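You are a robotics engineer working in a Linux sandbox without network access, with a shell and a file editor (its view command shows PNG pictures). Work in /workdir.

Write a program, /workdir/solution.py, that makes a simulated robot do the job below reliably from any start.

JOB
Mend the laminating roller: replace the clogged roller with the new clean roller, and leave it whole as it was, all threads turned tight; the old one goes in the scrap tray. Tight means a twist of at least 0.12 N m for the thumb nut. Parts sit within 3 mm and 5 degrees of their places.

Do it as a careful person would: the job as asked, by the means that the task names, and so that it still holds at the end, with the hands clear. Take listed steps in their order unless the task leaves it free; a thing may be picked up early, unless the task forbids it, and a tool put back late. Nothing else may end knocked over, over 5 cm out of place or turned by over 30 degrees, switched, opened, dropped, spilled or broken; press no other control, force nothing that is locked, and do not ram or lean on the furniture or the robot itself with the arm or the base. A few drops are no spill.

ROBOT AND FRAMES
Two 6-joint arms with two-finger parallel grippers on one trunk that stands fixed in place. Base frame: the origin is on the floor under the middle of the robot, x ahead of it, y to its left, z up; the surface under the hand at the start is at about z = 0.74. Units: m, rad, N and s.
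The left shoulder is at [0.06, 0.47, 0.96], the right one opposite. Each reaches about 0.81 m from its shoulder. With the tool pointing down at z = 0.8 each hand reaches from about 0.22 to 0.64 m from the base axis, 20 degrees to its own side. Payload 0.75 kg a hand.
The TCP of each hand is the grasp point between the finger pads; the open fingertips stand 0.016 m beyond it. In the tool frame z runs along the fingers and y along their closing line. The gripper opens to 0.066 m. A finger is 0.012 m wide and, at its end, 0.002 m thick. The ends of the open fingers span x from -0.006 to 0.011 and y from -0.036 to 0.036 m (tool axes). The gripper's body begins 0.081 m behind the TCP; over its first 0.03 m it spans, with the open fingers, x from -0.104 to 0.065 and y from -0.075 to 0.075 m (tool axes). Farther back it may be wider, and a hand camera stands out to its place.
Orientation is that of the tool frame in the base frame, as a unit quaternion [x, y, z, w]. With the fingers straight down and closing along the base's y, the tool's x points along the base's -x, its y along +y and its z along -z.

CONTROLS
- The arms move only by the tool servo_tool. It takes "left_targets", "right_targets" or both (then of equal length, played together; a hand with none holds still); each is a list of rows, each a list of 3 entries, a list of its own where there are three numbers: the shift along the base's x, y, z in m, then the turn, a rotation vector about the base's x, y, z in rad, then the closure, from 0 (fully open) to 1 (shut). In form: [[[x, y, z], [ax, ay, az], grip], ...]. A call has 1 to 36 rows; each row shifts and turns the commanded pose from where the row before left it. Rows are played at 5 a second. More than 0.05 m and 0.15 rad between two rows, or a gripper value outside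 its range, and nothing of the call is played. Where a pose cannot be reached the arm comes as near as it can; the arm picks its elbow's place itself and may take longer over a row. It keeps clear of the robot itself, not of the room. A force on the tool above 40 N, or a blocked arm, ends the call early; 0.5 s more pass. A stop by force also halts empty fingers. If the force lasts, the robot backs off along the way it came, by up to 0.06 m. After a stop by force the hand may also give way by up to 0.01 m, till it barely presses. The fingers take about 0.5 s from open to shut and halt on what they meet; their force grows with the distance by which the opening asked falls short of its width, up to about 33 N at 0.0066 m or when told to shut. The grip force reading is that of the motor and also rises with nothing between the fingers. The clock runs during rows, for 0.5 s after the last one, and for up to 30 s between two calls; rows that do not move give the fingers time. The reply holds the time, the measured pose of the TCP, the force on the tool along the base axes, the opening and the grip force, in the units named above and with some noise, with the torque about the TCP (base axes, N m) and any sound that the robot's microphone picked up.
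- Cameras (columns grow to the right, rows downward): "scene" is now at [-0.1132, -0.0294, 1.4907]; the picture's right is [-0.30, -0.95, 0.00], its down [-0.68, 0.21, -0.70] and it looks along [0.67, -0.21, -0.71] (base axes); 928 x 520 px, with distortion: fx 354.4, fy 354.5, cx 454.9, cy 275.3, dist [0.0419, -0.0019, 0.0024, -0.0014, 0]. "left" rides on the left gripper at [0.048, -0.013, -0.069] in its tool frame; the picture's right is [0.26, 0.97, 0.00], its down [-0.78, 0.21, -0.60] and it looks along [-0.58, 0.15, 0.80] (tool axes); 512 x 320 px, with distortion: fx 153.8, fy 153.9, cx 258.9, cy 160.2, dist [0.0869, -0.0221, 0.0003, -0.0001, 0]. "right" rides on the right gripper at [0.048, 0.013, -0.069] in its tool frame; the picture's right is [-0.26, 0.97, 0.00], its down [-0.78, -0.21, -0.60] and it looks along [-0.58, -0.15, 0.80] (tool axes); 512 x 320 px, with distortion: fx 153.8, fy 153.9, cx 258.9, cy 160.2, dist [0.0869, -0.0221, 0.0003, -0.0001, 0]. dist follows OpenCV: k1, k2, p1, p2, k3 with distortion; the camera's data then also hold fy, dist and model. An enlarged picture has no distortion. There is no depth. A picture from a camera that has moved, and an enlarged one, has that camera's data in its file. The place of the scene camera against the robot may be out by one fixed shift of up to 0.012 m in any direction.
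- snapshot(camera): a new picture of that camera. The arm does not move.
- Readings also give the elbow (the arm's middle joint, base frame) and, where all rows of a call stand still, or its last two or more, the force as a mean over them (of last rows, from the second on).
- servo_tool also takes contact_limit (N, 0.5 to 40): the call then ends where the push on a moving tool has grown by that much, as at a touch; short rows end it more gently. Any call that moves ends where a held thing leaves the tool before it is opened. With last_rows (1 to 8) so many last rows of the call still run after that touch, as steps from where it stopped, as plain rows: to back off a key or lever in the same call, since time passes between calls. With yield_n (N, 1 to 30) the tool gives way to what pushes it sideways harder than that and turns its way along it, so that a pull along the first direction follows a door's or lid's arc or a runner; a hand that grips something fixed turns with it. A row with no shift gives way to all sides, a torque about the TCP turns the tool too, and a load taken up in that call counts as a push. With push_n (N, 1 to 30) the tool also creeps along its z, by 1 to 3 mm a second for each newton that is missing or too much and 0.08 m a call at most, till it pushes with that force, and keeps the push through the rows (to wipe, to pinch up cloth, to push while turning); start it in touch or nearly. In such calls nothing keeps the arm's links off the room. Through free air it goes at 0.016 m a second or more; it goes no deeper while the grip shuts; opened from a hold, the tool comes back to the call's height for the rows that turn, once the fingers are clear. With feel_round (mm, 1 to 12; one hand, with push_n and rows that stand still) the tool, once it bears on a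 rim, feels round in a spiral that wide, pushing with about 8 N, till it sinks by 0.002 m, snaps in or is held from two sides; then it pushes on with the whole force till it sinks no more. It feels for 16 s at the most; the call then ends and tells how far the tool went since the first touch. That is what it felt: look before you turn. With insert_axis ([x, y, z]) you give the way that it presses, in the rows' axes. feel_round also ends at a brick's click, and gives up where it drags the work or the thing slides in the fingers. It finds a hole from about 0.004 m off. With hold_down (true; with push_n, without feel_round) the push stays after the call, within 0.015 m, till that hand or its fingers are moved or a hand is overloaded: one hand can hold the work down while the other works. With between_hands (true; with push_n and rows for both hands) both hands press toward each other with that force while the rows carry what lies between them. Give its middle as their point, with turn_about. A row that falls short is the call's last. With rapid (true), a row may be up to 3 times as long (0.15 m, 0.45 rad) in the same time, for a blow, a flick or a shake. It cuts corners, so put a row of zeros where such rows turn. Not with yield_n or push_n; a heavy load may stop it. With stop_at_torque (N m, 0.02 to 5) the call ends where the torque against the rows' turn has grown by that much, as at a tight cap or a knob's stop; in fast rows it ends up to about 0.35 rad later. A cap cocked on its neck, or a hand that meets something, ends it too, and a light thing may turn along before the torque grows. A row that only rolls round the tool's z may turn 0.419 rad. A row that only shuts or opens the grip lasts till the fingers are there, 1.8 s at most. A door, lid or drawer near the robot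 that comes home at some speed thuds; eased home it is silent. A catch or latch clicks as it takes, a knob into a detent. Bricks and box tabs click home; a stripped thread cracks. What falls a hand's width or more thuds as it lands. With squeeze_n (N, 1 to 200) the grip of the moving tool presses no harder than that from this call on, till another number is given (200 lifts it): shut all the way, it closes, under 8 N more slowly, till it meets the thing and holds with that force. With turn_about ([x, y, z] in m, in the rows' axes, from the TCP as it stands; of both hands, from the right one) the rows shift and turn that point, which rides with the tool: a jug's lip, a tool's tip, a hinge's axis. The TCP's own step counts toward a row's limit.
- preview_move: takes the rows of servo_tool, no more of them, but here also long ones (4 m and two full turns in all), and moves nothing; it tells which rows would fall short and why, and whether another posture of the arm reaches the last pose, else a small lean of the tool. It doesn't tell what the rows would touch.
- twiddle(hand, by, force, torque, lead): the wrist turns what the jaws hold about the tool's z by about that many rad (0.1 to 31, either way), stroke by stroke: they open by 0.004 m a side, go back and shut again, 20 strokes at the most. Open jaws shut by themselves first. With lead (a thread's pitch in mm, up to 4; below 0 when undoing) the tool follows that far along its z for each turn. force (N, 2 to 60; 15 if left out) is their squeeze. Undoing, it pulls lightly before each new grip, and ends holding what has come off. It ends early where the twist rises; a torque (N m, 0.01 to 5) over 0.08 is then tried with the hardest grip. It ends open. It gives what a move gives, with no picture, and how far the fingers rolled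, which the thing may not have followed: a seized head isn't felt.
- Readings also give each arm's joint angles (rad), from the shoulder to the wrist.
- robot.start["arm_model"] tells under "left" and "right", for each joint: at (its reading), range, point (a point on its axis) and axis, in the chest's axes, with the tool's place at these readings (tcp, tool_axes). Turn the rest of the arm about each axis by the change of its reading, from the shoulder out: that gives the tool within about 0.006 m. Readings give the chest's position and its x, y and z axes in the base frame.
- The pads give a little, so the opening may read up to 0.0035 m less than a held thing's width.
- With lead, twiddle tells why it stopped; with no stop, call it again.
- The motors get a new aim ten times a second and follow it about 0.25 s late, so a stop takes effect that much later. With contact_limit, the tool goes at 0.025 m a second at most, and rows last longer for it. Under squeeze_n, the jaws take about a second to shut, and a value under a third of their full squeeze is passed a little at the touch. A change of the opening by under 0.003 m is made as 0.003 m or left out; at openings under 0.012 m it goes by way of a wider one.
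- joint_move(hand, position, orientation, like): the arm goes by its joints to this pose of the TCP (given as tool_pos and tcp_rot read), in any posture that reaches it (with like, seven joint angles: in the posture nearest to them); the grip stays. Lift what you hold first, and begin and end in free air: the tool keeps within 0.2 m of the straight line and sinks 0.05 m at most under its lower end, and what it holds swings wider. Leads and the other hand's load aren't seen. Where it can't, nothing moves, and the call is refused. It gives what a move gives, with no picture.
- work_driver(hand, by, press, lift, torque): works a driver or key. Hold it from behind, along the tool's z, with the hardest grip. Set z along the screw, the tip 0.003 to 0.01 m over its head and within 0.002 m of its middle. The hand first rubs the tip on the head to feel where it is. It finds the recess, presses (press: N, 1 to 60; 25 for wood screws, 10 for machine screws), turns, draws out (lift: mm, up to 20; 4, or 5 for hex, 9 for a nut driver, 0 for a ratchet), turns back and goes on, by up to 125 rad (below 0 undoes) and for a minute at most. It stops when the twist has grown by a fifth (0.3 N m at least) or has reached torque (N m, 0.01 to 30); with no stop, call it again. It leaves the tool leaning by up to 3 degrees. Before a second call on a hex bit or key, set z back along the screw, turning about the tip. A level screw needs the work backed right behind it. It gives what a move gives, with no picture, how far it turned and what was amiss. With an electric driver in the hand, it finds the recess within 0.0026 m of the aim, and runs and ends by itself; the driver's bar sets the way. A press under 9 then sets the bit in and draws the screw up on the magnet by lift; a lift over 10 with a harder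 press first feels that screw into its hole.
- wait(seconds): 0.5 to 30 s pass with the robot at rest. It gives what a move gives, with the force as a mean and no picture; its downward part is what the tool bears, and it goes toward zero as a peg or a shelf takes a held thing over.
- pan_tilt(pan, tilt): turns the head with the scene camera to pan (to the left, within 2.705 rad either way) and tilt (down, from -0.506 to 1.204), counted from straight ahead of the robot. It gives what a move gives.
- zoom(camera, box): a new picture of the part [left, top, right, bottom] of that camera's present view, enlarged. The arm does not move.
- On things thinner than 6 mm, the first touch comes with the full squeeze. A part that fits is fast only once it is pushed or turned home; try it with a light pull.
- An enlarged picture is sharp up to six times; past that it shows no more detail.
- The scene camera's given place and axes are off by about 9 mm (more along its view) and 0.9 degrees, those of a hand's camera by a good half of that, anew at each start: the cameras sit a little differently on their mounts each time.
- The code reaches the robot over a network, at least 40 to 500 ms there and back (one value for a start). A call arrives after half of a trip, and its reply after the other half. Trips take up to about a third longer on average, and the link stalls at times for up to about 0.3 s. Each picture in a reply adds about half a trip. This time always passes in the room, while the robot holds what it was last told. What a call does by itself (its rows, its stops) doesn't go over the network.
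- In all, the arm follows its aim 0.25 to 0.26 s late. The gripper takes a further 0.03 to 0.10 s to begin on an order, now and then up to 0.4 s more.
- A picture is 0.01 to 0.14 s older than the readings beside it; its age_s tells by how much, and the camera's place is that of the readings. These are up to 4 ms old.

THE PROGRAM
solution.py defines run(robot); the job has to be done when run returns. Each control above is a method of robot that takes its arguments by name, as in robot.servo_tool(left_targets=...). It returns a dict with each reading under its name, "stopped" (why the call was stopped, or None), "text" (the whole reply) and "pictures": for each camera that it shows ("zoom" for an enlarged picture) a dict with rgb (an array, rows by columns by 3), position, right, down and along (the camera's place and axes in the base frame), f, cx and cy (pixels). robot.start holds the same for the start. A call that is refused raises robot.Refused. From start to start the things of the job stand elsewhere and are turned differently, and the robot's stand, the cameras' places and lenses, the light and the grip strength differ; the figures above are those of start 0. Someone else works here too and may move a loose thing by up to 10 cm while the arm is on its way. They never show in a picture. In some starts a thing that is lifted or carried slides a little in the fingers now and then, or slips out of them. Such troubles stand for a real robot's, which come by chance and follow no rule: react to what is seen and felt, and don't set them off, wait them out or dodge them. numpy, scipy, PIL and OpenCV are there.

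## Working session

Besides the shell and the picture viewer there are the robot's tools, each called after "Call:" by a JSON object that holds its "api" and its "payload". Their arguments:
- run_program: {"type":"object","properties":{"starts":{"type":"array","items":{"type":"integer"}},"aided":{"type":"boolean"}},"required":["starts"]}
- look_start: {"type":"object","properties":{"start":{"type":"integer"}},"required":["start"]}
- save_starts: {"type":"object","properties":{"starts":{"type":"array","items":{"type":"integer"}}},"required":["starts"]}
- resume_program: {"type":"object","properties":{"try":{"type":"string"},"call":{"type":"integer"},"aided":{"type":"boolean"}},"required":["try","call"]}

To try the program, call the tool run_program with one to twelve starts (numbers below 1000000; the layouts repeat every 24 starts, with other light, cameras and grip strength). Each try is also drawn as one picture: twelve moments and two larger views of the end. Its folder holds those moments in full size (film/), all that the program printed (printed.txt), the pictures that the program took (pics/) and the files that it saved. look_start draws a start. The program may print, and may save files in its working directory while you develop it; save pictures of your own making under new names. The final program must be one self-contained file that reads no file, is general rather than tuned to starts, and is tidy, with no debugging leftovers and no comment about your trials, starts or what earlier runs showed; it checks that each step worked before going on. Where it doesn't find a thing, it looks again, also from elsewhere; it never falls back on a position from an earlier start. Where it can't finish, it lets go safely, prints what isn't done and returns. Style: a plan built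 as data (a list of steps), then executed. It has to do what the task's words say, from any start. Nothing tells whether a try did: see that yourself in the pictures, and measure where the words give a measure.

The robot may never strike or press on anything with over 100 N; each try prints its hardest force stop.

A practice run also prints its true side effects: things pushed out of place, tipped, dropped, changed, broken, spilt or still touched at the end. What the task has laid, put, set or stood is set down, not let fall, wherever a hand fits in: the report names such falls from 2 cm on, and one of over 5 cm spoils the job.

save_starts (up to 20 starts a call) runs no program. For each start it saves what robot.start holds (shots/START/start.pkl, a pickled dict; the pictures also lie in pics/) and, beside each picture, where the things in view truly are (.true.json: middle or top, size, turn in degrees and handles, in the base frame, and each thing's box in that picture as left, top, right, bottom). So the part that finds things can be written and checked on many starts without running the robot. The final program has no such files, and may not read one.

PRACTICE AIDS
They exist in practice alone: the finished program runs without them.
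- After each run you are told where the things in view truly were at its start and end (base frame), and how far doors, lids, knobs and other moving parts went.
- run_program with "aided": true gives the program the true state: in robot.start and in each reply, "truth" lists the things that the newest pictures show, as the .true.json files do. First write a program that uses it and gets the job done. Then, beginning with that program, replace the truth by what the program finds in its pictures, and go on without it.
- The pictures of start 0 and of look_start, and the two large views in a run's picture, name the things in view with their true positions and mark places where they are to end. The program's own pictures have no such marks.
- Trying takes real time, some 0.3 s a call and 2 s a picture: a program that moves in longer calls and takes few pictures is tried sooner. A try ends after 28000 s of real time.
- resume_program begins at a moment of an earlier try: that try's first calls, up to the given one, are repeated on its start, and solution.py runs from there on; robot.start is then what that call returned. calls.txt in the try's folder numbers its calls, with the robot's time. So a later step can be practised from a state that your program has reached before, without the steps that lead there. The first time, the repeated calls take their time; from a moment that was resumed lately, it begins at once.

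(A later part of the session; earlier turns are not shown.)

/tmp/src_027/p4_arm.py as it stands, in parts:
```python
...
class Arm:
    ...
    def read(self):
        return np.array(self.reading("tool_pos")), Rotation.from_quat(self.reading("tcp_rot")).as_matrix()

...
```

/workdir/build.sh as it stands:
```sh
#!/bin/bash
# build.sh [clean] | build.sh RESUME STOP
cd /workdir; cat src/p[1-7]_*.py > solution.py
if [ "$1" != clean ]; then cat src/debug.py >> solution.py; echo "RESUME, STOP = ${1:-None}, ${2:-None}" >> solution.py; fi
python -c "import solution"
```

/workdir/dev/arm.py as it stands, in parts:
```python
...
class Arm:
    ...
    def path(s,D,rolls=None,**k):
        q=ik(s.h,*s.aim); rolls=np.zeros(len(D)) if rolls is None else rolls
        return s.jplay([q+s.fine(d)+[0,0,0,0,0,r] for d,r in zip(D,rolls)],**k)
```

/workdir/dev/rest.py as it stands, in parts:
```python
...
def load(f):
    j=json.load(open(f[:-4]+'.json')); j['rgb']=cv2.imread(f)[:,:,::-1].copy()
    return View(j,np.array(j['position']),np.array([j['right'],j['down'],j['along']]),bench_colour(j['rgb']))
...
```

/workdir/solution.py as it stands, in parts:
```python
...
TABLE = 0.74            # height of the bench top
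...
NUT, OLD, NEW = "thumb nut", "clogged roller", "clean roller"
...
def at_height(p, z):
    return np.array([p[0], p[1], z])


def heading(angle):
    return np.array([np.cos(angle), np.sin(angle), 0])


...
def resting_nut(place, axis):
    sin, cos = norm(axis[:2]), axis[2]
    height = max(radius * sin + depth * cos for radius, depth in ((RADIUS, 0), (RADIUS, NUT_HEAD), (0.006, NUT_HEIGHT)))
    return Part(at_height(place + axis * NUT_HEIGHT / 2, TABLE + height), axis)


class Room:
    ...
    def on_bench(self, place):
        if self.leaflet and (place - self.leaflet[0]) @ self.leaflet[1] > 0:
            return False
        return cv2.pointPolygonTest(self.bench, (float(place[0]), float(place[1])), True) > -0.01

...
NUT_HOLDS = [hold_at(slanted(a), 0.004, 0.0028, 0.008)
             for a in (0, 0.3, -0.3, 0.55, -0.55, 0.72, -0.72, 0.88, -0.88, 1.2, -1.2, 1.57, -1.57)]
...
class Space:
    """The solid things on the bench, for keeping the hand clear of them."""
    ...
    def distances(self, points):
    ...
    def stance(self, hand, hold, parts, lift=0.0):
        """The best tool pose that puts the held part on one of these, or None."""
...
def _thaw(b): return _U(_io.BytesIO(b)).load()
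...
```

```bash
cd /workdir && cat > dev/reachmap.py <<'E'
import sys,pickle,glob; sys.path.insert(0,'/workdir')
import solution as S
from solution import *
for f in sys.argv[1:]:
    job=S._thaw(pickle.load(open(f'runs/{f}/step6.pkl','rb'))['job']); room=job.room
    sp=Space(room,without=[NUT])
    print(f, (room.axle*1000).round(), 'leaflet x %.3f'%room.leaflet[0][0])
    for dx in np.arange(.12,-.121,-.02):
        row=''; row2=''
        for dy in np.arange(.12,-.121,-.02):
            p=room.axle+[dx,dy,0]
            if sp.distances(at_height(p,TABLE+.005)[None])[0]<.005 or not room.on_bench(p): row+='# '; row2+='# '; continue
            ok=lambda part,H: any(sp.stance(a.hand,h,[part]) for h in H for a in job.arms)
            row+='. ' if ok(resting_nut(p,Z),NUT_HOLDS[:9]) else 'X '
            row2+='%d '%sum(ok(resting_nut(p,heading(y)),NUT_HOLDS[3::2]) for y in np.arange(8)*np.pi/4)
        print(row,'   ',row2)
E
time python dev/reachmap.py 027_start50 027_start70 027_start57 027_start54
```

```text
027_start50 [427.  71.   0.] leaflet x 0.595
# # # . . . . . . . . . .      # # # 3 5 3 1 1 1 2 1 1 1 
# # # . . . . . . . . . .      # # # 3 4 4 3 1 1 1 1 1 1 
# # # . . . . . . . . X X      # # # 2 5 5 2 1 0 0 0 0 1 
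# # # . . . . . . X X X X      # # # 3 5 3 1 0 0 0 0 0 0 
. . . . . . . X X X X # #      2 2 4 5 2 1 1 0 0 0 0 # # 
. . . . . . . X X X # # #      7 8 7 5 2 1 0 0 0 0 # # # 
. . . . . . # # # # # # #      6 7 7 2 2 0 # # # # # # # 
. . . . . . X X X X X # #      7 7 5 1 0 0 0 0 0 0 0 # # 
. . . # # # # X X X X # #      7 7 3 # # # # 0 0 0 0 # # 
. . . # X X . . X X X # #      7 7 2 # 0 0 0 0 0 0 0 # # 
. . . # X . # # . X # # #      7 7 2 # 1 2 # # 2 0 # # # 
. . . # . X # # X . # X .      7 7 2 # 0 0 # # 0 0 # 0 2 
. . . . . . X X . . # . .      7 7 2 2 1 1 0 0 1 3 # 3 8 
027_start70 [ 524. -134.    0.] leaflet x 0.677
# # # X X . . . . . . . .      # # # 0 0 0 0 0 1 1 1 1 2 
# # # X X X . . . . . . .      # # # 0 0 0 0 0 0 0 2 4 4 
# # # X X X X X . . X . .      # # # 0 0 0 0 0 1 3 0 1 0 
# # # X X X X X . . . . X      # # # 0 0 0 0 1 0 0 1 0 0 
X X X X X X X X X X X # #      0 0 0 0 0 0 0 0 0 0 0 # # 
X X X X X X X X X X # # #      1 0 0 0 0 0 0 0 0 0 # # # 
X X X X X X # # # # # # #      0 0 0 0 0 0 # # # # # # # 
# # # # X . . . X X X # #      # # # # 0 0 1 0 0 1 0 # # 
. X X # . X . . . . X # #      1 0 0 # 1 0 1 2 2 2 0 # # 
# . X # . . . . . . . # #      # 1 2 # 2 0 2 5 5 5 2 # # 
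# X X # . . . . . . . # #      # 0 1 # 3 3 7 7 8 7 4 # # 
. X . # . . . . . . . . .      1 0 1 # 2 3 7 8 8 8 7 4 2 
# # # # . . . . . . . . .      # # # # 3 5 7 7 7 7 7 7 7 
027_start57 [426. -25.   0.] leaflet x 0.612
# # . . . . . . . . . . .      # # 0 1 3 2 2 1 2 3 5 6 8 
# # . . . . . . . . . . .      # # 1 1 3 2 2 1 2 5 5 7 7 
# # X . . . . . . . . . .      # # 0 0 0 1 1 2 4 5 4 4 4 
X X X X . X X . . . . . X      0 0 2 0 0 0 0 2 3 2 2 1 0 
# # . # X . X X X X X # #      # # 1 # 0 0 0 0 0 0 0 # # 
X . X # X X X X X X # # #      0 1 0 # 0 0 0 0 0 0 # # # 
X . X # X X # # # # # # #      1 3 0 # 0 0 # # # # # # # 
. # # X X X . . . X X # #      2 # # 0 0 0 1 0 0 1 0 # # 
. . X . . X . . . . X # #      1 2 0 0 1 0 0 2 3 2 0 # # 
X . X . # . . . . . . # #      0 2 0 1 # 1 3 5 6 5 2 # # 
. # # # # . . . . . . # #      2 # # # # 3 7 7 8 7 4 # # 
. . . . . . . . . . . . .      2 2 2 1 3 5 7 8 8 8 7 4 2 
. . . . . . . . . . . . .      3 5 7 8 8 8 7 8 8 8 7 7 7 
027_start54 [476. -83.   0.] leaflet x 0.677
# # . . . . . . . . . . .      # # 0 0 1 1 0 1 2 2 4 5 6 
# # # X . . . . . . . . .      # # # 0 0 1 0 1 0 4 5 7 7 
# # # X . . X . . . . . .      # # # 0 0 1 0 1 3 5 3 3 3 
# # # . . . X . . . . . X      # # # 1 1 0 0 2 3 2 1 1 0 
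. . X . . X X X X X X # #      1 1 0 1 1 0 0 0 0 0 0 # # 
. . X . X X X X X X # # #      2 1 1 0 0 0 0 0 0 0 # # # 
X X X X X . # # # # # # #      1 0 0 0 0 0 # # # # # # # 
# # # # X X . . . X X # #      # # # # 0 0 1 0 0 1 0 # # 
. X X # . X . . . . X # #      1 0 0 # 1 0 1 2 2 2 0 # # 
# . X # . . . . . . . # #      # 0 2 # 2 1 2 4 5 5 2 # # 
# . X # . . . . . . . # #      # 1 2 # 3 5 7 7 8 7 4 # # 
. X X # . . . . . . . . .      2 0 0 # 3 5 7 8 7 7 7 4 2 
# # # # . . . . . . . . .      # # # # 3 7 7 8 7 7 7 7 7 
real	2m6.707s
user	2m6.785s
sys	0m0.084s
```

```bash
cd /workdir && for f in $(grep -l "slipped" runs/02[5-8]*/log.txt); do echo "== $f"; grep -n -B4 -A1 "slipped" $f | cut -c1-200 | head -8; grep -A12 "slipped" $f | grep "look" | head -1 | cut -c1-200; done
```

```text
== runs/026_start57/log.txt
183-154 284 l travel/move [424.  -38.2 914.8] F [14.7, -20.7, -14.9] Mz 0.03 w 0.0209  
184-155 286 l travel/move [423.9 -38.5 915.2] F [1.6, -2.2, -4.9] Mz -0.04 w 0.0209 stopped in row 3 (left hand): the force on the tool passed its limit at 40 N (the readings are from after the stop);
185-## TROUBLE in scrap_old_roller call 155 : stopped in row 3 (left hand): the force on the tool passed its limit at 40 N (the readings are from after the stop); the commanded pose is now the measure
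186-156 288 l recover/move [427.4 -39.  986.1] F [0.3, -0.5, -2.2] Mz 0.0 w 0.0 stopped in row 10 (left hand): the held thing left the tool; the commanded pose is now the measured one 
187:## TROUBLE in recover call 156 : the clogged roller slipped out of the fingers
188-157 290 l let_go/jaws [427.7 -38.5 986.1] F [-1.3, 2.4, -0.6] Mz -0.01 w 0.0478  
  look 8 axle [426.8 -25.1] tray [401.3  76. ] stand [526.1 107.7] {'clean': [573.0, 38.0, 752.0], 'thumb': [319.0, -89.0, 747.0]}
== runs/027_start50/log.txt
299-246 430 l grip/settle [329.3 188.6 761. ] F [-2.0, 1.4, 0.0] Mz -0.01 w 0.0474  
300-247 431 l grip/jaws [329.  189.  761.2] F [-2.7, 1.6, 0.2] Mz 0.03 w 0.0222  
301-  < grip left thumb nut tilt 0.00 score 1.44 q [-46.3  30.  109.8   0.   42.  -12.7] offset [0.  0.  2.2]
302-248 433 l pick/move [328.9 189.7 811.7] F [0.1, -0.8, -3.7] Mz 0.05 w 0.0 stopped in row 6 (left hand): the held thing left the tool; the commanded pose is now the measured one 
303:## TROUBLE in screw_nut_on call 248 : the thumb nut slipped out of the fingers
304-249 435 l let_go/jaws [328.9 189.7 811.9] F [0.6, -0.3, 0.0] Mz 0.02 w 0.0477  
  look 12 axle [426.9  71.4] tray [339.7  61.1] stand [516.4 189.6] {'clogg': [349.0, 64.0, 778.0], 'thumb': [337.0, 192.0, 747.0]}
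== runs/027_start64/log.txt
357-301 476 r grip/settle [ 310.4 -130.1  760.7] F [0.3, -0.4, -0.1] Mz 0.11 w 0.0474  
358-302 478 r grip/jaws [ 310.8 -130.5  760.8] F [-0.2, -0.1, -0.9] Mz 0.01 w 0.0227  
359-  < grip right thumb nut tilt 0.00 score 1.42 q [ 54.3  32.9 104.   -2.4  42.  -22.4] offset [0.  0.  2.1]
360-303 480 r pick/move [ 310.1 -132.5  809.6] F [0.5, -0.3, 0.1] Mz 0.05 w 0.0 stopped in row 7 (right hand): the held thing left the tool; the commanded pose is now the measured one 
361:## TROUBLE in screw_nut_on call 303 : the thumb nut slipped out of the fingers
362-304 482 r let_go/jaws [ 310.2 -132.6  809.6] F [0.8, 0.3, 0.0] Mz 0.01 w 0.0477  
  look 12 axle [424.7 -78. ] tray [354.9  41. ] stand [516.7  39.9] {'clogg': [362.0, 40.0, 778.0], 'thumb': [310.0, -129.0, 747.0]}
== runs/027_start67/log.txt
114-  look 2 axle [ 473.8 -132.7] tray [402.1 -14.6] stand [564.4 -14. ] {'clean': [495.0, -75.0, 778.0]}
115-92 174 r travel/move [ 470.9 -134.3  932.4] F [-3.8, -3.3, -2.0] Mz -0.02 w 0.0224  
116-93 181 r travel/move [ 370.9 -151.1  934.4] F [1.4, 2.3, 1.0] Mz 0.01 w 0.0221  
117-94 183 r travel/move [ 368.8 -154.9  821.7] F [1.6, 1.6, 1.2] Mz -0.02 w 0.0 stopped in row 8 (right hand): the held thing left the tool; the commanded pose is now the measured one ['heard: thud']
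118:## TROUBLE in take_nut_off call 94 : the thumb nut slipped out of the fingers
119-95 185 r let_go/jaws [ 368.8 -154.8  821.6] F [0.2, 0.3, -0.4] Mz 0.01 w 0.0479  
  look 3 axle [ 473.8 -132.7] tray [402.1 -14.6] stand [564.4 -14. ] {'clean': [495.0, -75.0, 778.0], 'thumb': [369.0, -153.0, 747.0]}
```

```bash
cd /workdir && ./build.sh "('028_start89',2,NUT)" None
```

```text
(no output)
```

Call:
{"api": "resume_program", "payload": {"try": "028_start89", "call": 134}}

```text
start 89: the program ran to its end; ended at 939 s after 403 calls; force stops 0; side effects: none; picture: runs/035_start89/film.png
truly, at the start (base frame, m): clean roller middle [0.305, -0.056, 0.777], turned -62.0 degrees; thumb nut middle [0.425, 0.02, 0.853], turned -90.0 degrees; clogged roller middle [0.425, 0.02, 0.807], turned -90.0 degrees; scrap top [0.35, 0.14, 0.744], turned -90.0 degrees; scrap tray middle [0.35, 0.14, 0.756], turned -90.0 degrees; roller stand middle [0.515, 0.14, 0.755], turned -90.0 degrees; silicone cup middle [0.305, -0.44, 0.77], turned -90.0 degrees; gasket middle [0.465, -0.405, 0.749], turned -90.0 degrees; roller leaflet middle [0.701, 0.026, 0.873], turned -92.0 degrees
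truly, at the end (base frame, m): clean roller middle [0.425, 0.02, 0.807], turned -82.0 degrees; thumb nut middle [0.425, 0.02, 0.853], turned -7.0 degrees; clogged roller middle [0.36, 0.147, 0.781], turned -34.0 degrees; scrap top [0.348, 0.143, 0.744], turned -89.0 degrees; rag middle [0.569, 0.649, 0.963], its own corners [[0.403, 0.818, 0.964], [0.401, 0.495, 0.963], [0.724, 0.486, 0.964], [0.726, 0.81, 0.963]], 100% lying open; vacuum gauge middle [0.303, -0.585, 0.776], turned -90.0 degrees; silicone cup middle [0.305, -0.44, 0.77], turned -90.0 degrees; top tool chest drawer middle [0.469, 0.7, 0.872], slid to 0.0 (shut 0.0, open 0.375); gasket middle [0.465, -0.405, 0.749], turned -90.0 degrees; vacuum pot middle [0.46, -0.61, 0.782], turned -90.0 degrees; fittings board middle [0.303, -0.67, 0.749], turned -90.0 degrees; second tool chest drawer middle [0.469, 0.7, 0.779], slid to 0.0 (shut 0.0, open 0.375)
truly, parts that move: top tool chest drawer slides from 0 (shut) to 375 (open) mm: 0 at the start, 0 to 0 on the way, 0 at the end; second tool chest drawer slides from 0 (shut) to 375 (open) mm: 0 at the start, 0 to 0 on the way, 0 at the end
  fed clean roller hops 1 foot-tip [ 1.4 -0.6 -7.4]
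  fed thumb nut hops 6 foot-tip [-2.  -0.5 -7.8]
DONE calls 422 sim 938 real 1378
```

```bash
cd /workdir && ./build.sh None None; cat > dev/summ.py <<'E'
import sys,glob,re
for f in sorted(glob.glob(f'runs/{sys.argv[1]}_*/log.txt')):
    t=open(f).read()
    print(f.split('/')[1], [l[3:110] for l in t.split('\n') if l.startswith('## ') ])
E
```

```text
(no output)
```

Call:
{"api": "run_program", "payload": {"starts": [96,97,98,99,100,101,102,103,104,105,106,107]}}

```text
start 96: the program ran to its end; ended at 710 s after 470 calls; force stops 0; side effects: none; picture: runs/036_start96/film.png
truly, at the start (base frame, m): clean roller middle [0.496, -0.131, 0.777], turned 160.0 degrees; thumb nut middle [0.425, -0.13, 0.853], turned -90.0 degrees; clogged roller middle [0.425, -0.13, 0.807], turned -90.0 degrees; scrap top [0.35, -0.01, 0.744], turned -90.0 degrees; scrap tray middle [0.35, -0.01, 0.756], turned -90.0 degrees; roller stand middle [0.515, -0.01, 0.755], turned -90.0 degrees; roller leaflet middle [0.677, -0.176, 0.873], turned -84.0 degrees; silicone cup middle [0.305, -0.59, 0.77], turned -90.0 degrees
truly, at the end (base frame, m): clean roller middle [0.425, -0.13, 0.807], turned 113.0 degrees; thumb nut middle [0.425, -0.13, 0.853], turned 143.0 degrees; clogged roller middle [0.344, -0.009, 0.781], turned -146.0 degrees; scrap top [0.35, -0.01, 0.744], turned -90.0 degrees; rag middle [0.569, 0.499, 0.963], its own corners [[0.404, 0.668, 0.964], [0.401, 0.345, 0.963], [0.724, 0.336, 0.964], [0.727, 0.66, 0.963]], 100% lying open; top tool chest drawer middle [0.469, 0.55, 0.872], slid to 0.0 (shut 0.0, open 0.375); silicone cup middle [0.305, -0.59, 0.77], turned -90.0 degrees; second tool chest drawer middle [0.469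, 0.55, 0.779], slid to 0.0 (shut 0.0, open 0.375); gasket middle [0.465, -0.555, 0.749], turned -90.0 degrees; vacuum gauge middle [0.303, -0.735, 0.776], turned -90.0 degrees
truly, parts that move: top tool chest drawer slides from 0 (shut) to 375 (open) mm: 0 at the start, 0 to 0 on the way, 0 at the end; second tool chest drawer slides from 0 (shut) to 375 (open) mm: 0 at the start, 0 to 0 on the way, 0 at the end
  fed clean roller hops 3 foot-tip [ 1.2 -0.7 -8.6]
  fed thumb nut hops 1 foot-tip [-0.1 -0.1 -7.4]
DONE calls 470 sim 709 real 996

start 97: the program ran to its end; ended at 677 s after 445 calls; force stops 0; side effects: none; picture: runs/036_start97/film.png
truly, at the start (base frame, m): clean roller middle [0.544, 0.011, 0.777], turned 169.0 degrees; thumb nut middle [0.425, -0.03, 0.853], turned -90.0 degrees; clogged roller middle [0.425, -0.03, 0.807], turned -90.0 degrees; scrap top [0.35, 0.09, 0.744], turned -90.0 degrees; scrap tray middle [0.35, 0.09, 0.756], turned -90.0 degrees; roller stand middle [0.515, 0.09, 0.755], turned -90.0 degrees; roller leaflet middle [0.691, -0.135, 0.873], turned -94.0 degrees
truly, at the end (base frame, m): clean roller middle [0.425, -0.03, 0.807], turned 145.0 degrees; thumb nut middle [0.425, -0.03, 0.853], turned -86.0 degrees; clogged roller middle [0.35, 0.09, 0.781], turned -157.0 degrees; scrap top [0.35, 0.09, 0.744], turned -90.0 degrees; rag middle [0.569, 0.599, 0.963], its own corners [[0.403, 0.768, 0.964], [0.401, 0.445, 0.963], [0.724, 0.436, 0.964], [0.726, 0.76, 0.963]], 100% lying open; top tool chest drawer middle [0.469, 0.65, 0.872], slid to 0.0 (shut 0.0, open 0.375); silicone cup middle [0.305, -0.49, 0.77], turned -90.0 degrees; vacuum gauge middle [0.303, -0.635,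 0.776], turned -90.0 degrees; gasket middle [0.465, -0.455, 0.749], turned -90.0 degrees; second tool chest drawer middle [0.469, 0.65, 0.779], slid to 0.0 (shut 0.0, open 0.375); vacuum pot middle [0.46, -0.66, 0.782], turned -90.0 degrees
truly, parts that move: top tool chest drawer slides from 0 (shut) to 375 (open) mm: 0 at the start, 0 to 0 on the way, 0 at the end; second tool chest drawer slides from 0 (shut) to 375 (open) mm: 0 at the start, 0 to 0 on the way, 0 at the end
  fed clean roller hops 1 foot-tip [ 0.  -0.8 -7.1]
  fed thumb nut hops 1 foot-tip [-1.1 -1.8 -7.7]
DONE calls 445 sim 676 real 1059

start 98: the program ran to its end; ended at 744 s after 455 calls; force stops 0; side effects: none; picture: runs/036_start98/film.png
truly, at the start (base frame, m): clean roller middle [0.485, 0.034, 0.777], turned 119.0 degrees; thumb nut middle [0.425, 0.07, 0.853], turned -90.0 degrees; clogged roller middle [0.425, 0.07, 0.807], turned -90.0 degrees; scrap top [0.336, 0.059, 0.744], turned -82.0 degrees; scrap tray middle [0.336, 0.059, 0.756], turned -82.0 degrees; roller leaflet middle [0.686, 0.032, 0.873], turned -89.0 degrees; silicone cup middle [0.305, -0.39, 0.77], turned -90.0 degrees; gasket middle [0.465, -0.355, 0.749], turned -90.0 degrees; roller stand middle [0.515, 0.19, 0.755], turned -90.0 degrees
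truly, at the end (base frame, m): clean roller middle [0.425, 0.07, 0.807], turned 125.0 degrees; thumb nut middle [0.425, 0.07, 0.853], turned -131.0 degrees; clogged roller middle [0.34, 0.059, 0.781], turned -101.0 degrees; scrap top [0.336, 0.059, 0.744], turned -82.0 degrees; vacuum gauge middle [0.303, -0.535, 0.776], turned -90.0 degrees; silicone cup middle [0.305, -0.39, 0.77], turned -90.0 degrees; rag middle [0.569, 0.699, 0.963], its own corners [[0.403, 0.868, 0.964], [0.401, 0.545, 0.963], [0.724, 0.536, 0.964], [0.726, 0.86, 0.963]], 100% lying open; vacuum pot middle [0.46, -0.56, 0.782], turned -90.0 degrees; top tool chest drawer middle [0.469, 0.75, 0.872], slid to 0.0 (shut 0.0, open 0.375); fittings board middle [0.303, -0.62, 0.749], turned -90.0 degrees; gasket middle [0.465, -0.355, 0.749], turned -90.0 degrees
truly, parts that move: top tool chest drawer slides from 0 (shut) to 375 (open) mm: 0 at the start, 0 to 0 on the way, 0 at the end
TROUBLE in put_clean_roller_on call 168 : the clean roller is not where it was
  fed clean roller hops 1 foot-tip [ 0.3 -0.1 -6.7]
  fed thumb nut hops 1 foot-tip [-1.6  1.  -7.1]
DONE calls 455 sim 743 real 1030

start 99: the program ran to its end; ended at 1744 s after 907 calls; force stops 0; side effects: none; picture: runs/036_start99/film.png
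truly, at the start (base frame, m): clean roller middle [0.493, 0.113, 0.777], turned 11.0 degrees; thumb nut middle [0.425, 0.07, 0.853], turned -90.0 degrees; clogged roller middle [0.425, 0.07, 0.807], turned -90.0 degrees; scrap top [0.328, 0.09, 0.744], turned 96.0 degrees; scrap tray middle [0.328, 0.09, 0.756], turned 96.0 degrees; silicone cup middle [0.305, -0.39, 0.77], turned -90.0 degrees; gasket middle [0.465, -0.355, 0.749], turned -90.0 degrees; roller stand middle [0.515, 0.19, 0.755], turned -90.0 degrees; roller leaflet middle [0.71, 0.073, 0.873], turned -91.0 degrees
truly, at the end (base frame, m): clean roller middle [0.425, 0.07, 0.807], turned 28.0 degrees; thumb nut middle [0.425, 0.07, 0.853], turned -90.0 degrees; clogged roller middle [0.335, 0.088, 0.781], turned -19.0 degrees; scrap top [0.328, 0.09, 0.744], turned 96.0 degrees; vacuum gauge middle [0.303, -0.535, 0.776], turned -90.0 degrees; silicone cup middle [0.305, -0.39, 0.77], turned -90.0 degrees; rag middle [0.569, 0.699, 0.963], its own corners [[0.403, 0.868, 0.964], [0.401, 0.545, 0.963], [0.724, 0.536, 0.964], [0.726, 0.86, 0.963]], 100% lying open; vacuum pot middle [0.46, -0.56, 0.782], turned -90.0 degrees; top tool chest drawer middle [0.469, 0.75, 0.872], slid to 0.0 (shut 0.0, open 0.375); fittings board middle [0.303, -0.62, 0.749], turned -90.0 degrees; gasket middle [0.465, -0.355, 0.749], turned -90.0 degrees
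truly, parts that move: top tool chest drawer slides from 0 (shut) to 375 (open) mm: 0 at the start, 0 to 0 on the way, 0 at the end
  fed clean roller hops 1 foot-tip [ 0.5 -0.4 -8.8]
TROUBLE in screw_nut_on call 246 : the thumb nut slipped out of the fingers
TROUBLE in screw_nut_on call 379 : there is no good grip on the thumb nut
TROUBLE in screw_nut_on call 513 : the thumb nut slipped out of the fingers
  fed thumb nut hops 1 foot-tip [ 1.1 -1.  -4.4]
DONE calls 907 sim 1744 real 2635

start 100: the program ran to its end; ended at 1103 s after 679 calls; force stops 0; side effects: none; picture: runs/036_start100/film.png
truly, at the start (base frame, m): clean roller middle [0.381, 0.141, 0.777], turned -83.0 degrees; thumb nut middle [0.425, 0.07, 0.853], turned -90.0 degrees; clogged roller middle [0.425, 0.07, 0.807], turned -90.0 degrees; scrap top [0.546, 0.077, 0.744], turned -175.0 degrees; roller stand middle [0.515, 0.19, 0.755], turned -90.0 degrees; scrap tray middle [0.546, 0.077, 0.756], turned -175.0 degrees; silicone cup middle [0.305, -0.39, 0.77], turned -90.0 degrees; gasket middle [0.465, -0.355, 0.749], turned -90.0 degrees; roller leaflet middle [0.729, 0.04, 0.873], turned -90.0 degrees
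truly, at the end (base frame, m): clean roller middle [0.425, 0.07, 0.807], turned -50.0 degrees; thumb nut middle [0.425, 0.07, 0.853], turned 128.0 degrees; clogged roller middle [0.554, 0.075, 0.781], turned -91.0 degrees; scrap top [0.546, 0.077, 0.744], turned -175.0 degrees; vacuum gauge middle [0.303, -0.535, 0.776], turned -90.0 degrees; silicone cup middle [0.305, -0.39, 0.77], turned -90.0 degrees; rag middle [0.569, 0.699, 0.963], its own corners [[0.404, 0.868, 0.964], [0.401, 0.545, 0.963], [0.724, 0.536, 0.964], [0.727, 0.86, 0.963]], 100% lying open; vacuum pot middle [0.46, -0.56, 0.782], turned -90.0 degrees; top tool chest drawer middle [0.469, 0.75, 0.872], slid to 0.0 (shut 0.0, open 0.375); fittings board middle [0.303, -0.62, 0.749], turned -90.0 degrees; gasket middle [0.465, -0.355, 0.749], turned -90.0 degrees
truly, parts that move: top tool chest drawer slides from 0 (shut) to 375 (open) mm: 0 at the start, 0 to 0 on the way, 0 at the end
  fed clean roller hops 2 foot-tip [ 0.7  0.2 -6. ]
  fed thumb nut hops 14 foot-tip [-2.1  1.1 -5.6]
DONE calls 679 sim 1102 real 1695

start 101: the program ran to its end; ended at 1005 s after 548 calls; force stops 0; side effects: none; picture: runs/036_start101/film.png
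truly, at the start (base frame, m): clean roller middle [0.539, 0.0, 0.777], turned 158.0 degrees; thumb nut middle [0.425, -0.03, 0.853], turned -90.0 degrees; clogged roller middle [0.425, -0.03, 0.807], turned -90.0 degrees; scrap top [0.35, 0.09, 0.744], turned -90.0 degrees; scrap tray middle [0.35, 0.09, 0.756], turned -90.0 degrees; roller stand middle [0.515, 0.09, 0.755], turned -90.0 degrees; gasket middle [0.465, -0.455, 0.749], turned -90.0 degrees; silicone cup middle [0.305, -0.49, 0.77], turned -90.0 degrees; roller leaflet middle [0.729, -0.06, 0.873], turned -90.0 degrees
truly, at the end (base frame, m): clean roller middle [0.425, -0.03, 0.807], turned 140.0 degrees; thumb nut middle [0.336, -0.032, 0.747], turned -140.0 degrees; clogged roller middle [0.352, 0.087, 0.781], turned -160.0 degrees; scrap top [0.35, 0.089, 0.744], turned -90.0 degrees; rag middle [0.569, 0.599, 0.963], its own corners [[0.404, 0.768, 0.964], [0.401, 0.445, 0.963], [0.724, 0.436, 0.964], [0.727, 0.76, 0.963]], 100% lying open; top tool chest drawer middle [0.469, 0.65, 0.872], slid to 0.0 (shut 0.0, open 0.375); silicone cup middle [0.305, -0.49, 0.77], turned -90.0 degrees; vacuum gauge middle [0.303, -0.635, 0.776], turned -90.0 degrees; gasket middle [0.465, -0.455, 0.749], turned -90.0 degrees; second tool chest drawer middle [0.469, 0.65, 0.779], slid to 0.0 (shut 0.0, open 0.375); vacuum pot middle [0.46, -0.66, 0.782], turned -90.0 degrees; fittings board middle [0.303, -0.72, 0.749], turned -90.0 degrees
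truly, parts that move: top tool chest drawer slides from 0 (shut) to 375 (open) mm: 0 at the start, 0 to 0 on the way, 0 at the end; second tool chest drawer slides from 0 (shut) to 375 (open) mm: 0 at the start, 0 to 0 on the way, 0 at the end
  fed clean roller hops 1 foot-tip [ 1.3 -1.  -7.3]
TROUBLE in screw_nut_on call 244 : the thumb nut slipped out of the fingers
TROUBLE in screw_nut_on call 255 : the thumb nut is not where it was
TROUBLE in screw_nut_on call 382 : the thumb nut slipped out of the fingers
TROUBLE in screw_nut_on call 483 : the thumb nut slipped out of the fingers
TROUBLE in screw_nut_on call 540 : the thumb nut slipped out of the fingers
NOT DONE screw the thumb nut on and tighten it

start 102: the program ran to its end; ended at 647 s after 363 calls; force stops 0; side effects: none; picture: runs/036_start102/film.png
truly, at the start (base frame, m): clean roller middle [0.399, -0.073, 0.777], turned -34.0 degrees; thumb nut middle [0.475, -0.08, 0.853], turned -90.0 degrees; clogged roller middle [0.475, -0.08, 0.807], turned -90.0 degrees; scrap top [0.4, 0.04, 0.744], turned -90.0 degrees; scrap tray middle [0.4, 0.04, 0.756], turned -90.0 degrees; roller stand middle [0.565, 0.04, 0.755], turned -90.0 degrees
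truly, at the end (base frame, m): clean roller middle [0.31, -0.063, 0.777], turned 58.0 degrees; thumb nut middle [0.348, -0.127, 0.747], turned 3.0 degrees; clogged roller middle [0.396, 0.046, 0.781], turned -136.0 degrees; scrap top [0.4, 0.04, 0.744], turned -90.0 degrees; top tool chest drawer middle [0.519, 0.6, 0.872], slid to 0.0 (shut 0.0, open 0.375); rag middle [0.619, 0.549, 0.963], its own corners [[0.454, 0.718, 0.964], [0.451, 0.395, 0.963], [0.774, 0.386, 0.964], [0.777, 0.71, 0.963]], 100% lying open; silicone cup middle [0.355, -0.54, 0.77], turned -90.0 degrees; vacuum gauge middle [0.353, -0.685, 0.776], turned -90.0 degrees; second tool chest drawer middle [0.519, 0.6, 0.779], slid to 0.0 (shut 0.0, open 0.375); gasket middle [0.515, -0.505, 0.749], turned -90.0 degrees
truly, parts that move: top tool chest drawer slides from 0 (shut) to 375 (open) mm: 0 at the start, 0 to 0 on the way, 0 at the end; second tool chest drawer slides from 0 (shut) to 375 (open) mm: 0 at the start, 0 to 0 on the way, 0 at the end
TROUBLE in put_clean_roller_on call 193 : the clean roller slipped out of the fingers
TROUBLE in put_clean_roller_on call 208 : the clean roller is not where it was
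  fed clean roller hops 1 foot-tip [ 1.3  1.3 -5.3]
TROUBLE in put_clean_roller_on call 284 : the clean roller sticks on the axle
  fed clean roller hops 1 foot-tip [ 0.4  0.5 -8.4]
TROUBLE in put_clean_roller_on call 306 : the clean roller sticks on the axle
  fed clean roller hops 1 foot-tip [ 1.   0.1 -6.9]
TROUBLE in put_clean_roller_on call 331 : the clean roller sticks on the axle
NOT DONE slide the clean roller on the axle

start 103: the program ran to its end; ended at 572 s after 413 calls; force stops 0; side effects: none; picture: runs/036_start103/film.png
truly, at the start (base frame, m): clean roller middle [0.48, -0.146, 0.777], turned 166.0 degrees; thumb nut middle [0.425, -0.13, 0.853], turned -90.0 degrees; clogged roller middle [0.425, -0.13, 0.807], turned -90.0 degrees; scrap top [0.35, -0.01, 0.744], turned -90.0 degrees; scrap tray middle [0.35, -0.01, 0.756], turned -90.0 degrees; roller stand middle [0.515, -0.01, 0.755], turned -90.0 degrees; roller leaflet middle [0.694, -0.203, 0.873], turned -84.0 degrees
truly, at the end (base frame, m): clean roller middle [0.425, -0.13, 0.807], turned 99.0 degrees; thumb nut middle [0.425, -0.13, 0.853], turned -136.0 degrees; clogged roller middle [0.351, -0.018, 0.781], turned -138.0 degrees; scrap top [0.35, -0.01, 0.744], turned -90.0 degrees; rag middle [0.569, 0.499, 0.963], its own corners [[0.403, 0.668, 0.964], [0.401, 0.345, 0.963], [0.724, 0.336, 0.964], [0.726, 0.66, 0.963]], 100% lying open; top tool chest drawer middle [0.469, 0.55, 0.872], slid to 0.0 (shut 0.0, open 0.375); silicone cup middle [0.305, -0.59, 0.77], turned -90.0 degrees; second tool chest drawer middle [0.469, 0.55, 0.779], slid to 0.0 (shut 0.0, open 0.375); gasket middle [0.465, -0.555, 0.749], turned -90.0 degrees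; vacuum gauge middle [0.303, -0.735, 0.776], turned -90.0 degrees
truly, parts that move: top tool chest drawer slides from 0 (shut) to 375 (open) mm: 0 at the start, 0 to 0 on the way, 0 at the end; second tool chest drawer slides from 0 (shut) to 375 (open) mm: 0 at the start, 0 to 0 on the way, 0 at the end
  fed clean roller hops 1 foot-tip [ 1.1  0.3 -6.6]
  fed thumb nut hops 1 foot-tip [-0.4  0.5 -7.1]
DONE calls 413 sim 572 real 827

start 104: the program ran to its end; ended at 433 s after 290 calls; force stops 0; side effects: none; picture: runs/036_start104/film.png
truly, at the start (base frame, m): clean roller middle [0.504, -0.181, 0.777], turned 94.0 degrees; thumb nut middle [0.525, -0.13, 0.853], turned -90.0 degrees; clogged roller middle [0.525, -0.13, 0.807], turned -90.0 degrees; scrap top [0.45, -0.01, 0.744], turned -90.0 degrees; scrap tray middle [0.45, -0.01, 0.756], turned -90.0 degrees; silicone cup middle [0.405, -0.59, 0.77], turned -90.0 degrees
truly, at the end (base frame, m): clean roller middle [0.525, -0.13, 0.807], turned 104.0 degrees; thumb nut middle [0.505, -0.201, 0.747], turned -2.0 degrees; clogged roller middle [0.453, -0.01, 0.781], turned -135.0 degrees; scrap top [0.45, -0.01, 0.744], turned -90.0 degrees; top tool chest drawer middle [0.569, 0.55, 0.872], slid to 0.0 (shut 0.0, open 0.375); silicone cup middle [0.405, -0.59, 0.77], turned -90.0 degrees; rag middle [0.669, 0.499, 0.963], its own corners [[0.503, 0.668, 0.964], [0.501, 0.345, 0.963], [0.824, 0.336, 0.964], [0.826, 0.66, 0.963]], 100% lying open; second tool chest drawer middle [0.569, 0.55, 0.779], slid to 0.0 (shut 0.0, open 0.375); vacuum gauge middle [0.403, -0.735, 0.776], turned -90.0 degrees; gasket middle [0.565, -0.555, 0.749], turned -90.0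 degrees
truly, parts that move: top tool chest drawer slides from 0 (shut) to 375 (open) mm: 0 at the start, 0 to 0 on the way, 0 at the end; second tool chest drawer slides from 0 (shut) to 375 (open) mm: 0 at the start, 0 to 0 on the way, 0 at the end
  fed clean roller hops 1 foot-tip [ 1.2  0.2 -7.2]
TROUBLE in put_clean_roller_on call 222 : the clean roller sticks on the axle
  fed clean roller hops 1 foot-tip [ 1.6 -0.5 -6.4]
TROUBLE in put_clean_roller_on call 241 : the clean roller sticks on the axle
  fed clean roller hops 1 foot-tip [ 1.8 -0.6 -6.5]
TROUBLE in screw_nut_on call 279 : the thumb nut is not where it was
TROUBLE in screw_nut_on call 287 : no hand can get at the thumb nut
TROUBLE in screw_nut_on call 288 : no hand can get at the thumb nut
TROUBLE in screw_nut_on call 289 : no hand can get at the thumb nut
TROUBLE in screw_nut_on call 290 : no hand can get at the thumb nut
NOT DONE screw the thumb nut on and tighten it

start 105: the program ran to its end; ended at 1266 s after 641 calls; force stops 0; side effects: none; picture: runs/036_start105/film.png
truly, at the start (base frame, m): clean roller middle [0.568, 0.041, 0.752], turned 31.0 degrees; thumb nut middle [0.425, -0.03, 0.853], turned -90.0 degrees; clogged roller middle [0.425, -0.03, 0.807], turned -90.0 degrees; scrap top [0.394, 0.074, 0.744], turned -171.0 degrees; scrap tray middle [0.394, 0.074, 0.756], turned -171.0 degrees; roller stand middle [0.525, 0.108, 0.755], turned -67.0 degrees; silicone cup middle [0.305, -0.49, 0.77], turned -90.0 degrees; roller leaflet middle [0.708, -0.038, 0.873], turned -85.0 degrees; gasket middle [0.465, -0.455, 0.749], turned -90.0 degrees
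truly, at the end (base frame, m): clean roller middle [0.425, -0.03, 0.807], turned 119.0 degrees; thumb nut middle [0.38, -0.067, 0.752], turned -94.0 degrees; clogged roller middle [0.397, 0.072, 0.781], turned -117.0 degrees; scrap top [0.395, 0.073, 0.744], turned -171.0 degrees; rag middle [0.569, 0.599, 0.963], its own corners [[0.404, 0.768, 0.964], [0.401, 0.445, 0.963], [0.724, 0.436, 0.964], [0.727, 0.76, 0.963]], 100% lying open; top tool chest drawer middle [0.469, 0.65, 0.872], slid to 0.0 (shut 0.0, open 0.375); silicone cup middle [0.305, -0.49, 0.77], turned -90.0 degrees; vacuum gauge middle [0.303, -0.635, 0.776], turned -90.0 degrees; gasket middle [0.465, -0.455, 0.749], turned -90.0 degrees; second tool chest drawer middle [0.469, 0.65, 0.779], slid to 0.0 (shut 0.0, open 0.375); vacuum pot middle [0.46, -0.66, 0.782], turned -90.0 degrees
truly, parts that move: top tool chest drawer slides from 0 (shut) to 375 (open) mm: 0 at the start, 0 to 0 on the way, 0 at the end; second tool chest drawer slides from 0 (shut) to 375 (open) mm: 0 at the start, 0 to 0 on the way, 0 at the end
  fed clean roller hops 2 foot-tip [ 0.3 -1.  -7.8]
TROUBLE in put_clean_roller_on call 247 : the clean roller sticks on the axle
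  fed clean roller hops 1 foot-tip [ 0.8 -2.  -9. ]
TROUBLE in screw_nut_on call 299 : the thumb nut slipped out of the fingers
TROUBLE in screw_nut_on call 378 : the thumb nut slipped out of the fingers
TROUBLE in screw_nut_on call 537 : the thumb nut slipped out of the fingers
TROUBLE in screw_nut_on call 634 : there is no good grip on the thumb nut
TROUBLE in screw_nut_on call 641 : no hand can get at the thumb nut
NOT DONE screw the thumb nut on and tighten it

start 106: the program ran to its end; ended at 394 s after 240 calls; force stops 0; side effects: none; picture: runs/036_start106/film.png
truly, at the start (base frame, m): clean roller middle [0.514, -0.145, 0.777], turned -137.0 degrees; thumb nut middle [0.425, -0.08, 0.853], turned -90.0 degrees; clogged roller middle [0.425, -0.08, 0.807], turned -90.0 degrees; scrap top [0.35, 0.04, 0.744], turned -90.0 degrees; scrap tray middle [0.35, 0.04, 0.756], turned -90.0 degrees; roller stand middle [0.515, 0.04, 0.755], turned -90.0 degrees; roller leaflet middle [0.696, -0.07, 0.873], turned -89.0 degrees; silicone cup middle [0.305, -0.54, 0.77], turned -90.0 degrees
truly, at the end (base frame, m): clean roller middle [0.425, -0.08, 0.807], turned -172.0 degrees; thumb nut middle [0.342, -0.119, 0.752], turned 49.0 degrees; clogged roller middle [0.353, 0.039, 0.781], turned -134.0 degrees; scrap top [0.35, 0.04, 0.744], turned -90.0 degrees; rag middle [0.569, 0.549, 0.963], its own corners [[0.404, 0.718, 0.964], [0.401, 0.395, 0.963], [0.724, 0.386, 0.964], [0.727, 0.71, 0.963]], 100% lying open; top tool chest drawer middle [0.469, 0.6, 0.872], slid to 0.0 (shut 0.0, open 0.375); silicone cup middle [0.305, -0.54, 0.77], turned -90.0 degrees; second tool chest drawer middle [0.469, 0.6, 0.779], slid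 to 0.0 (shut 0.0, open 0.375); gasket middle [0.465, -0.505, 0.749], turned -90.0 degrees; vacuum gauge middle [0.303, -0.685, 0.776], turned -90.0 degrees; vacuum pot middle [0.46, -0.71, 0.782], turned -90.0 degrees
truly, parts that move: top tool chest drawer slides from 0 (shut) to 375 (open) mm: 0 at the start, 0 to 0 on the way, 0 at the end; second tool chest drawer slides from 0 (shut) to 375 (open) mm: 0 at the start, 0 to 0 on the way, 0 at the end
  fed clean roller hops 1 foot-tip [ 1.   1.  -7.4]
TROUBLE in screw_nut_on call 218 : the thumb nut slipped out of the fingers
TROUBLE in screw_nut_on call 231 : no hand can get at the thumb nut
TROUBLE in screw_nut_on call 238 : no hand can get at the thumb nut
TROUBLE in screw_nut_on call 239 : no hand can get at the thumb nut
TROUBLE in screw_nut_on call 240 : no hand can get at the thumb nut
NOT DONE screw the thumb nut on and tighten it

start 107: the program ran to its end; ended at 581 s after 419 calls; force stops 0; side effects: none; picture: runs/036_start107/film.png
truly, at the start (base frame, m): clean roller middle [0.575, -0.006, 0.777], turned -114.0 degrees; thumb nut middle [0.425, -0.03, 0.853], turned -90.0 degrees; clogged roller middle [0.425, -0.03, 0.807], turned -90.0 degrees; scrap top [0.35, 0.09, 0.744], turned -90.0 degrees; scrap tray middle [0.35, 0.09, 0.756], turned -90.0 degrees; roller stand middle [0.515, 0.09, 0.755], turned -90.0 degrees; silicone cup middle [0.305, -0.49, 0.77], turned -90.0 degrees; gasket middle [0.465, -0.455, 0.749], turned -90.0 degrees
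truly, at the end (base frame, m): clean roller middle [0.425, -0.03, 0.807], turned -55.0 degrees; thumb nut middle [0.425, -0.03, 0.853], turned 103.0 degrees; clogged roller middle [0.355, 0.097, 0.781], turned -157.0 degrees; scrap top [0.35, 0.09, 0.744], turned -90.0 degrees; rag middle [0.569, 0.599, 0.963], its own corners [[0.404, 0.768, 0.964], [0.401, 0.445, 0.963], [0.724, 0.436, 0.964], [0.727, 0.76, 0.963]], 100% lying open; top tool chest drawer middle [0.469, 0.65, 0.872], slid to 0.0 (shut 0.0, open 0.375); silicone cup middle [0.305, -0.49, 0.77], turned -90.0 degrees; vacuum gauge middle [0.303, -0.635, 0.776], turned -90.0 degrees; gasket middle [0.465, -0.455, 0.749], turned -90.0 degrees; second tool chest drawer middle [0.469, 0.65, 0.779], slid to 0.0 (shut 0.0, open 0.375); vacuum pot middle [0.46, -0.66, 0.782], turned -90.0 degrees; fittings board middle [0.303, -0.72, 0.749], turned -90.0 degrees
truly, parts that move: top tool chest drawer slides from 0 (shut) to 375 (open) mm: 0 at the start, 0 to 0 on the way, 0 at the end; second tool chest drawer slides from 0 (shut) to 375 (open) mm: 0 at the start, 0 to 0 on the way, 0 at the end
  fed clean roller hops 1 foot-tip [ 0.5  0.8 -7. ]
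  fed thumb nut hops 1 foot-tip [-1.9 -0.6 -7.4]
DONE calls 419 sim 581 real 844
```

```bash
cd /workdir; for s in 99 101 105 106; do echo "== $s"; grep -B3 "TROUBLE.*slipped" runs/036_start$s/log.txt | cut -c1-170 | sed 's/the commanded pose.*//' ; done
```

```text
== 99
244 452 l nut_is_fast/push [419.7  74.7 883.8] F [-0.3, -0.4, -3.0] Mz 0.05 w 0.0222  
245 454 l nut_is_fast/push [420.8  73.3 896.7] F [0.7, -0.9, -2.3] Mz 0.0 w 0.0222  
246 458 l nut_catches/roll [422.4  73.1 902.3] F [-2.7, 1.7, 0.1] Mz 0.04 w 0.0 stopped in row 14 (left hand): the held thing left the tool; 
## TROUBLE in screw_nut_on call 246 : the thumb nut slipped out of the fingers
--
512 1031 l grip/jaws [332.1 211.3 763.7] F [0.3, -1.4, -0.4] Mz 0.01 w 0.0222  
  < grip left thumb nut tilt -1.57 axis [ 0.  57.3  0. ] ok score 1.94 q [-43.4  26.8 115.4  -0.4  37.   47. ] offset [0.4 1.  2.7]
513 1033 l pick/move [329.9 213.7 812.2] F [0.1, 0.5, -2.6] Mz 0.03 w 0.0039 stopped in row 5 (left hand): the held thing left the tool; 
## TROUBLE in screw_nut_on call 513 : the thumb nut slipped out of the fingers
== 101
242 401 r pick/move [268.6 -26.7 805.8] F [-1.3, -1.3, -1.1] Mz -0.03 w 0.0226  
  fit 37 ('brass',) off [-0.4 -0.2  1.8] top [ 2.4 -0.2  5.8] axis [ -1.6   0.5 -57.3] foot [ 2.8 -0.3 19.8] agree 0.98
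244 403 r travel/move [269.1 -27.7 882.1] F [-0.7, 0.2, -2.7] Mz 0.01 w 0.0 stopped in row 5 (right hand): the held thing left the tool; 
## TROUBLE in screw_nut_on call 244 : the thumb nut slipped out of the fingers
--
381 690 r grip/jaws [290.  -68.2 762.4] F [-1.1, -1.0, -0.9] Mz -0.04 w 0.0227  
  < grip right thumb nut tilt 0.00 axis [ 0.   0.  57.3] ok score 1.44 q [59.3 40.2 88.8  2.6 53.8  1. ] offset [0.  0.  2.8]
382 692 r pick/move [288.3 -72.1 812.9] F [-0.3, 0.5, -2.2] Mz 0.03 w 0.0 stopped in row 7 (right hand): the held thing left the tool; 
## TROUBLE in screw_nut_on call 382 : the thumb nut slipped out of the fingers
--
481 857 r nut_is_fast/push [427.2 -38.7 896.7] F [-7.1, -7.2, -0.9] Mz 0.04 w 0.0222  
482 859 r nut_is_fast/push [427.  -39.2 909.5] F [-7.6, -8.2, -2.7] Mz 0.01 w 0.0222  
483 863 r nut_catches/roll [427.8 -38.9 903.1] F [3.8, 5.3, 0.3] Mz -0.03 w 0.0 stopped in row 14 (right hand): the held thing left the tool; 
## TROUBLE in screw_nut_on call 483 : the thumb nut slipped out of the fingers
--
539 987 r grip/jaws [323.6 -59.1 759.9] F [1.9, 3.7, -1.1] Mz 0.0 w 0.0227  
  < grip right thumb nut tilt 2.36 axis [ -0.   -0.  -57.3] ok score 0.06 q [ 70.2  64.   52.8 -33.2  94.1 -47.9] offset [0.  0.  7.1]
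540 990 r pick/move [323.7 -59.1 807.9] F [1.7, 4.4, 0.0] Mz -0.03 w 0.0 stopped in row 7 (right hand): the held thing left the tool; 
## TROUBLE in screw_nut_on call 540 : the thumb nut slipped out of the fingers
== 105
298 514 r grip/jaws [332.6 -66.1 757.9] F [0.5, 0.4, -0.4] Mz -0.01 w 0.0225  
  < grip right thumb nut tilt 0.00 axis [ 0.   0.  57.3] ok score 1.44 q [57.2 42.7 84.8 -3.9 52.2 -7.9] offset [-0.  -0.  -0.1]
299 516 r pick/move [332.1 -67.1 804.8] F [0.8, 0.3, -0.1] Mz 0.01 w 0.0 stopped in row 7 (right hand): the held thing left the tool; 
## TROUBLE in screw_nut_on call 299 : the thumb nut slipped out of the fingers
--
  < grip right thumb nut tilt 0.88 axis [ 0.  57.3  0. ] ok score -0.69 q [ 72.8  70.3  37.7 -21.5 108.6 -10.7] offset [-0. -0.  0.]
377 683 r pick/move [268.1 -31.  803.4] F [1.9, 8.8, -2.3] Mz -0.01 w 0.0225  
378 686 r travel/move [270.4 -24.4 829.6] F [0.0, 0.7, -0.3] Mz -0.01 w 0.0 stopped in row 4 (right hand): the held thing left the tool; 
## TROUBLE in screw_nut_on call 378 : the thumb nut slipped out of the fingers
--
536 1033 r grip/jaws [284.8 -54.5 757.6] F [0.8, 2.3, 0.0] Mz -0.03 w 0.0225  
  < grip right thumb nut tilt 2.36 axis [ -0.   -0.  -57.3] ok score 0.16 q [ 73.7  67.2  48.2 -30.5 101.7 -34. ] offset [-0.  -0.   5.1]
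537 1035 r pick/move [285.  -53.9 807.4] F [0.7, 4.3, -0.5] Mz -0.05 w 0.0 stopped in row 6 (right hand): the held thing left the tool; 
## TROUBLE in screw_nut_on call 537 : the thumb nut slipped out of the fingers
== 106
217 347 r grip/jaws [ 332.7 -106.1  758.7] F [-2.0, -1.4, 0.6] Mz 0.03 w 0.0224  
  < grip right thumb nut tilt 0.00 axis [ 0.   0.  57.3] ok score 1.44 q [53.4 38.5 93.  -0.8 49.5 -2.5] offset [-5.  -1.  -0.7]
218 349 r pick/move [ 331.3 -107.4  807.8] F [-0.1, -0.2, -2.2] Mz 0.05 w 0.0 stopped in row 6 (right hand): the held thing left the tool; 
## TROUBLE in screw_nut_on call 218 : the thumb nut slipped out of the fingers
```

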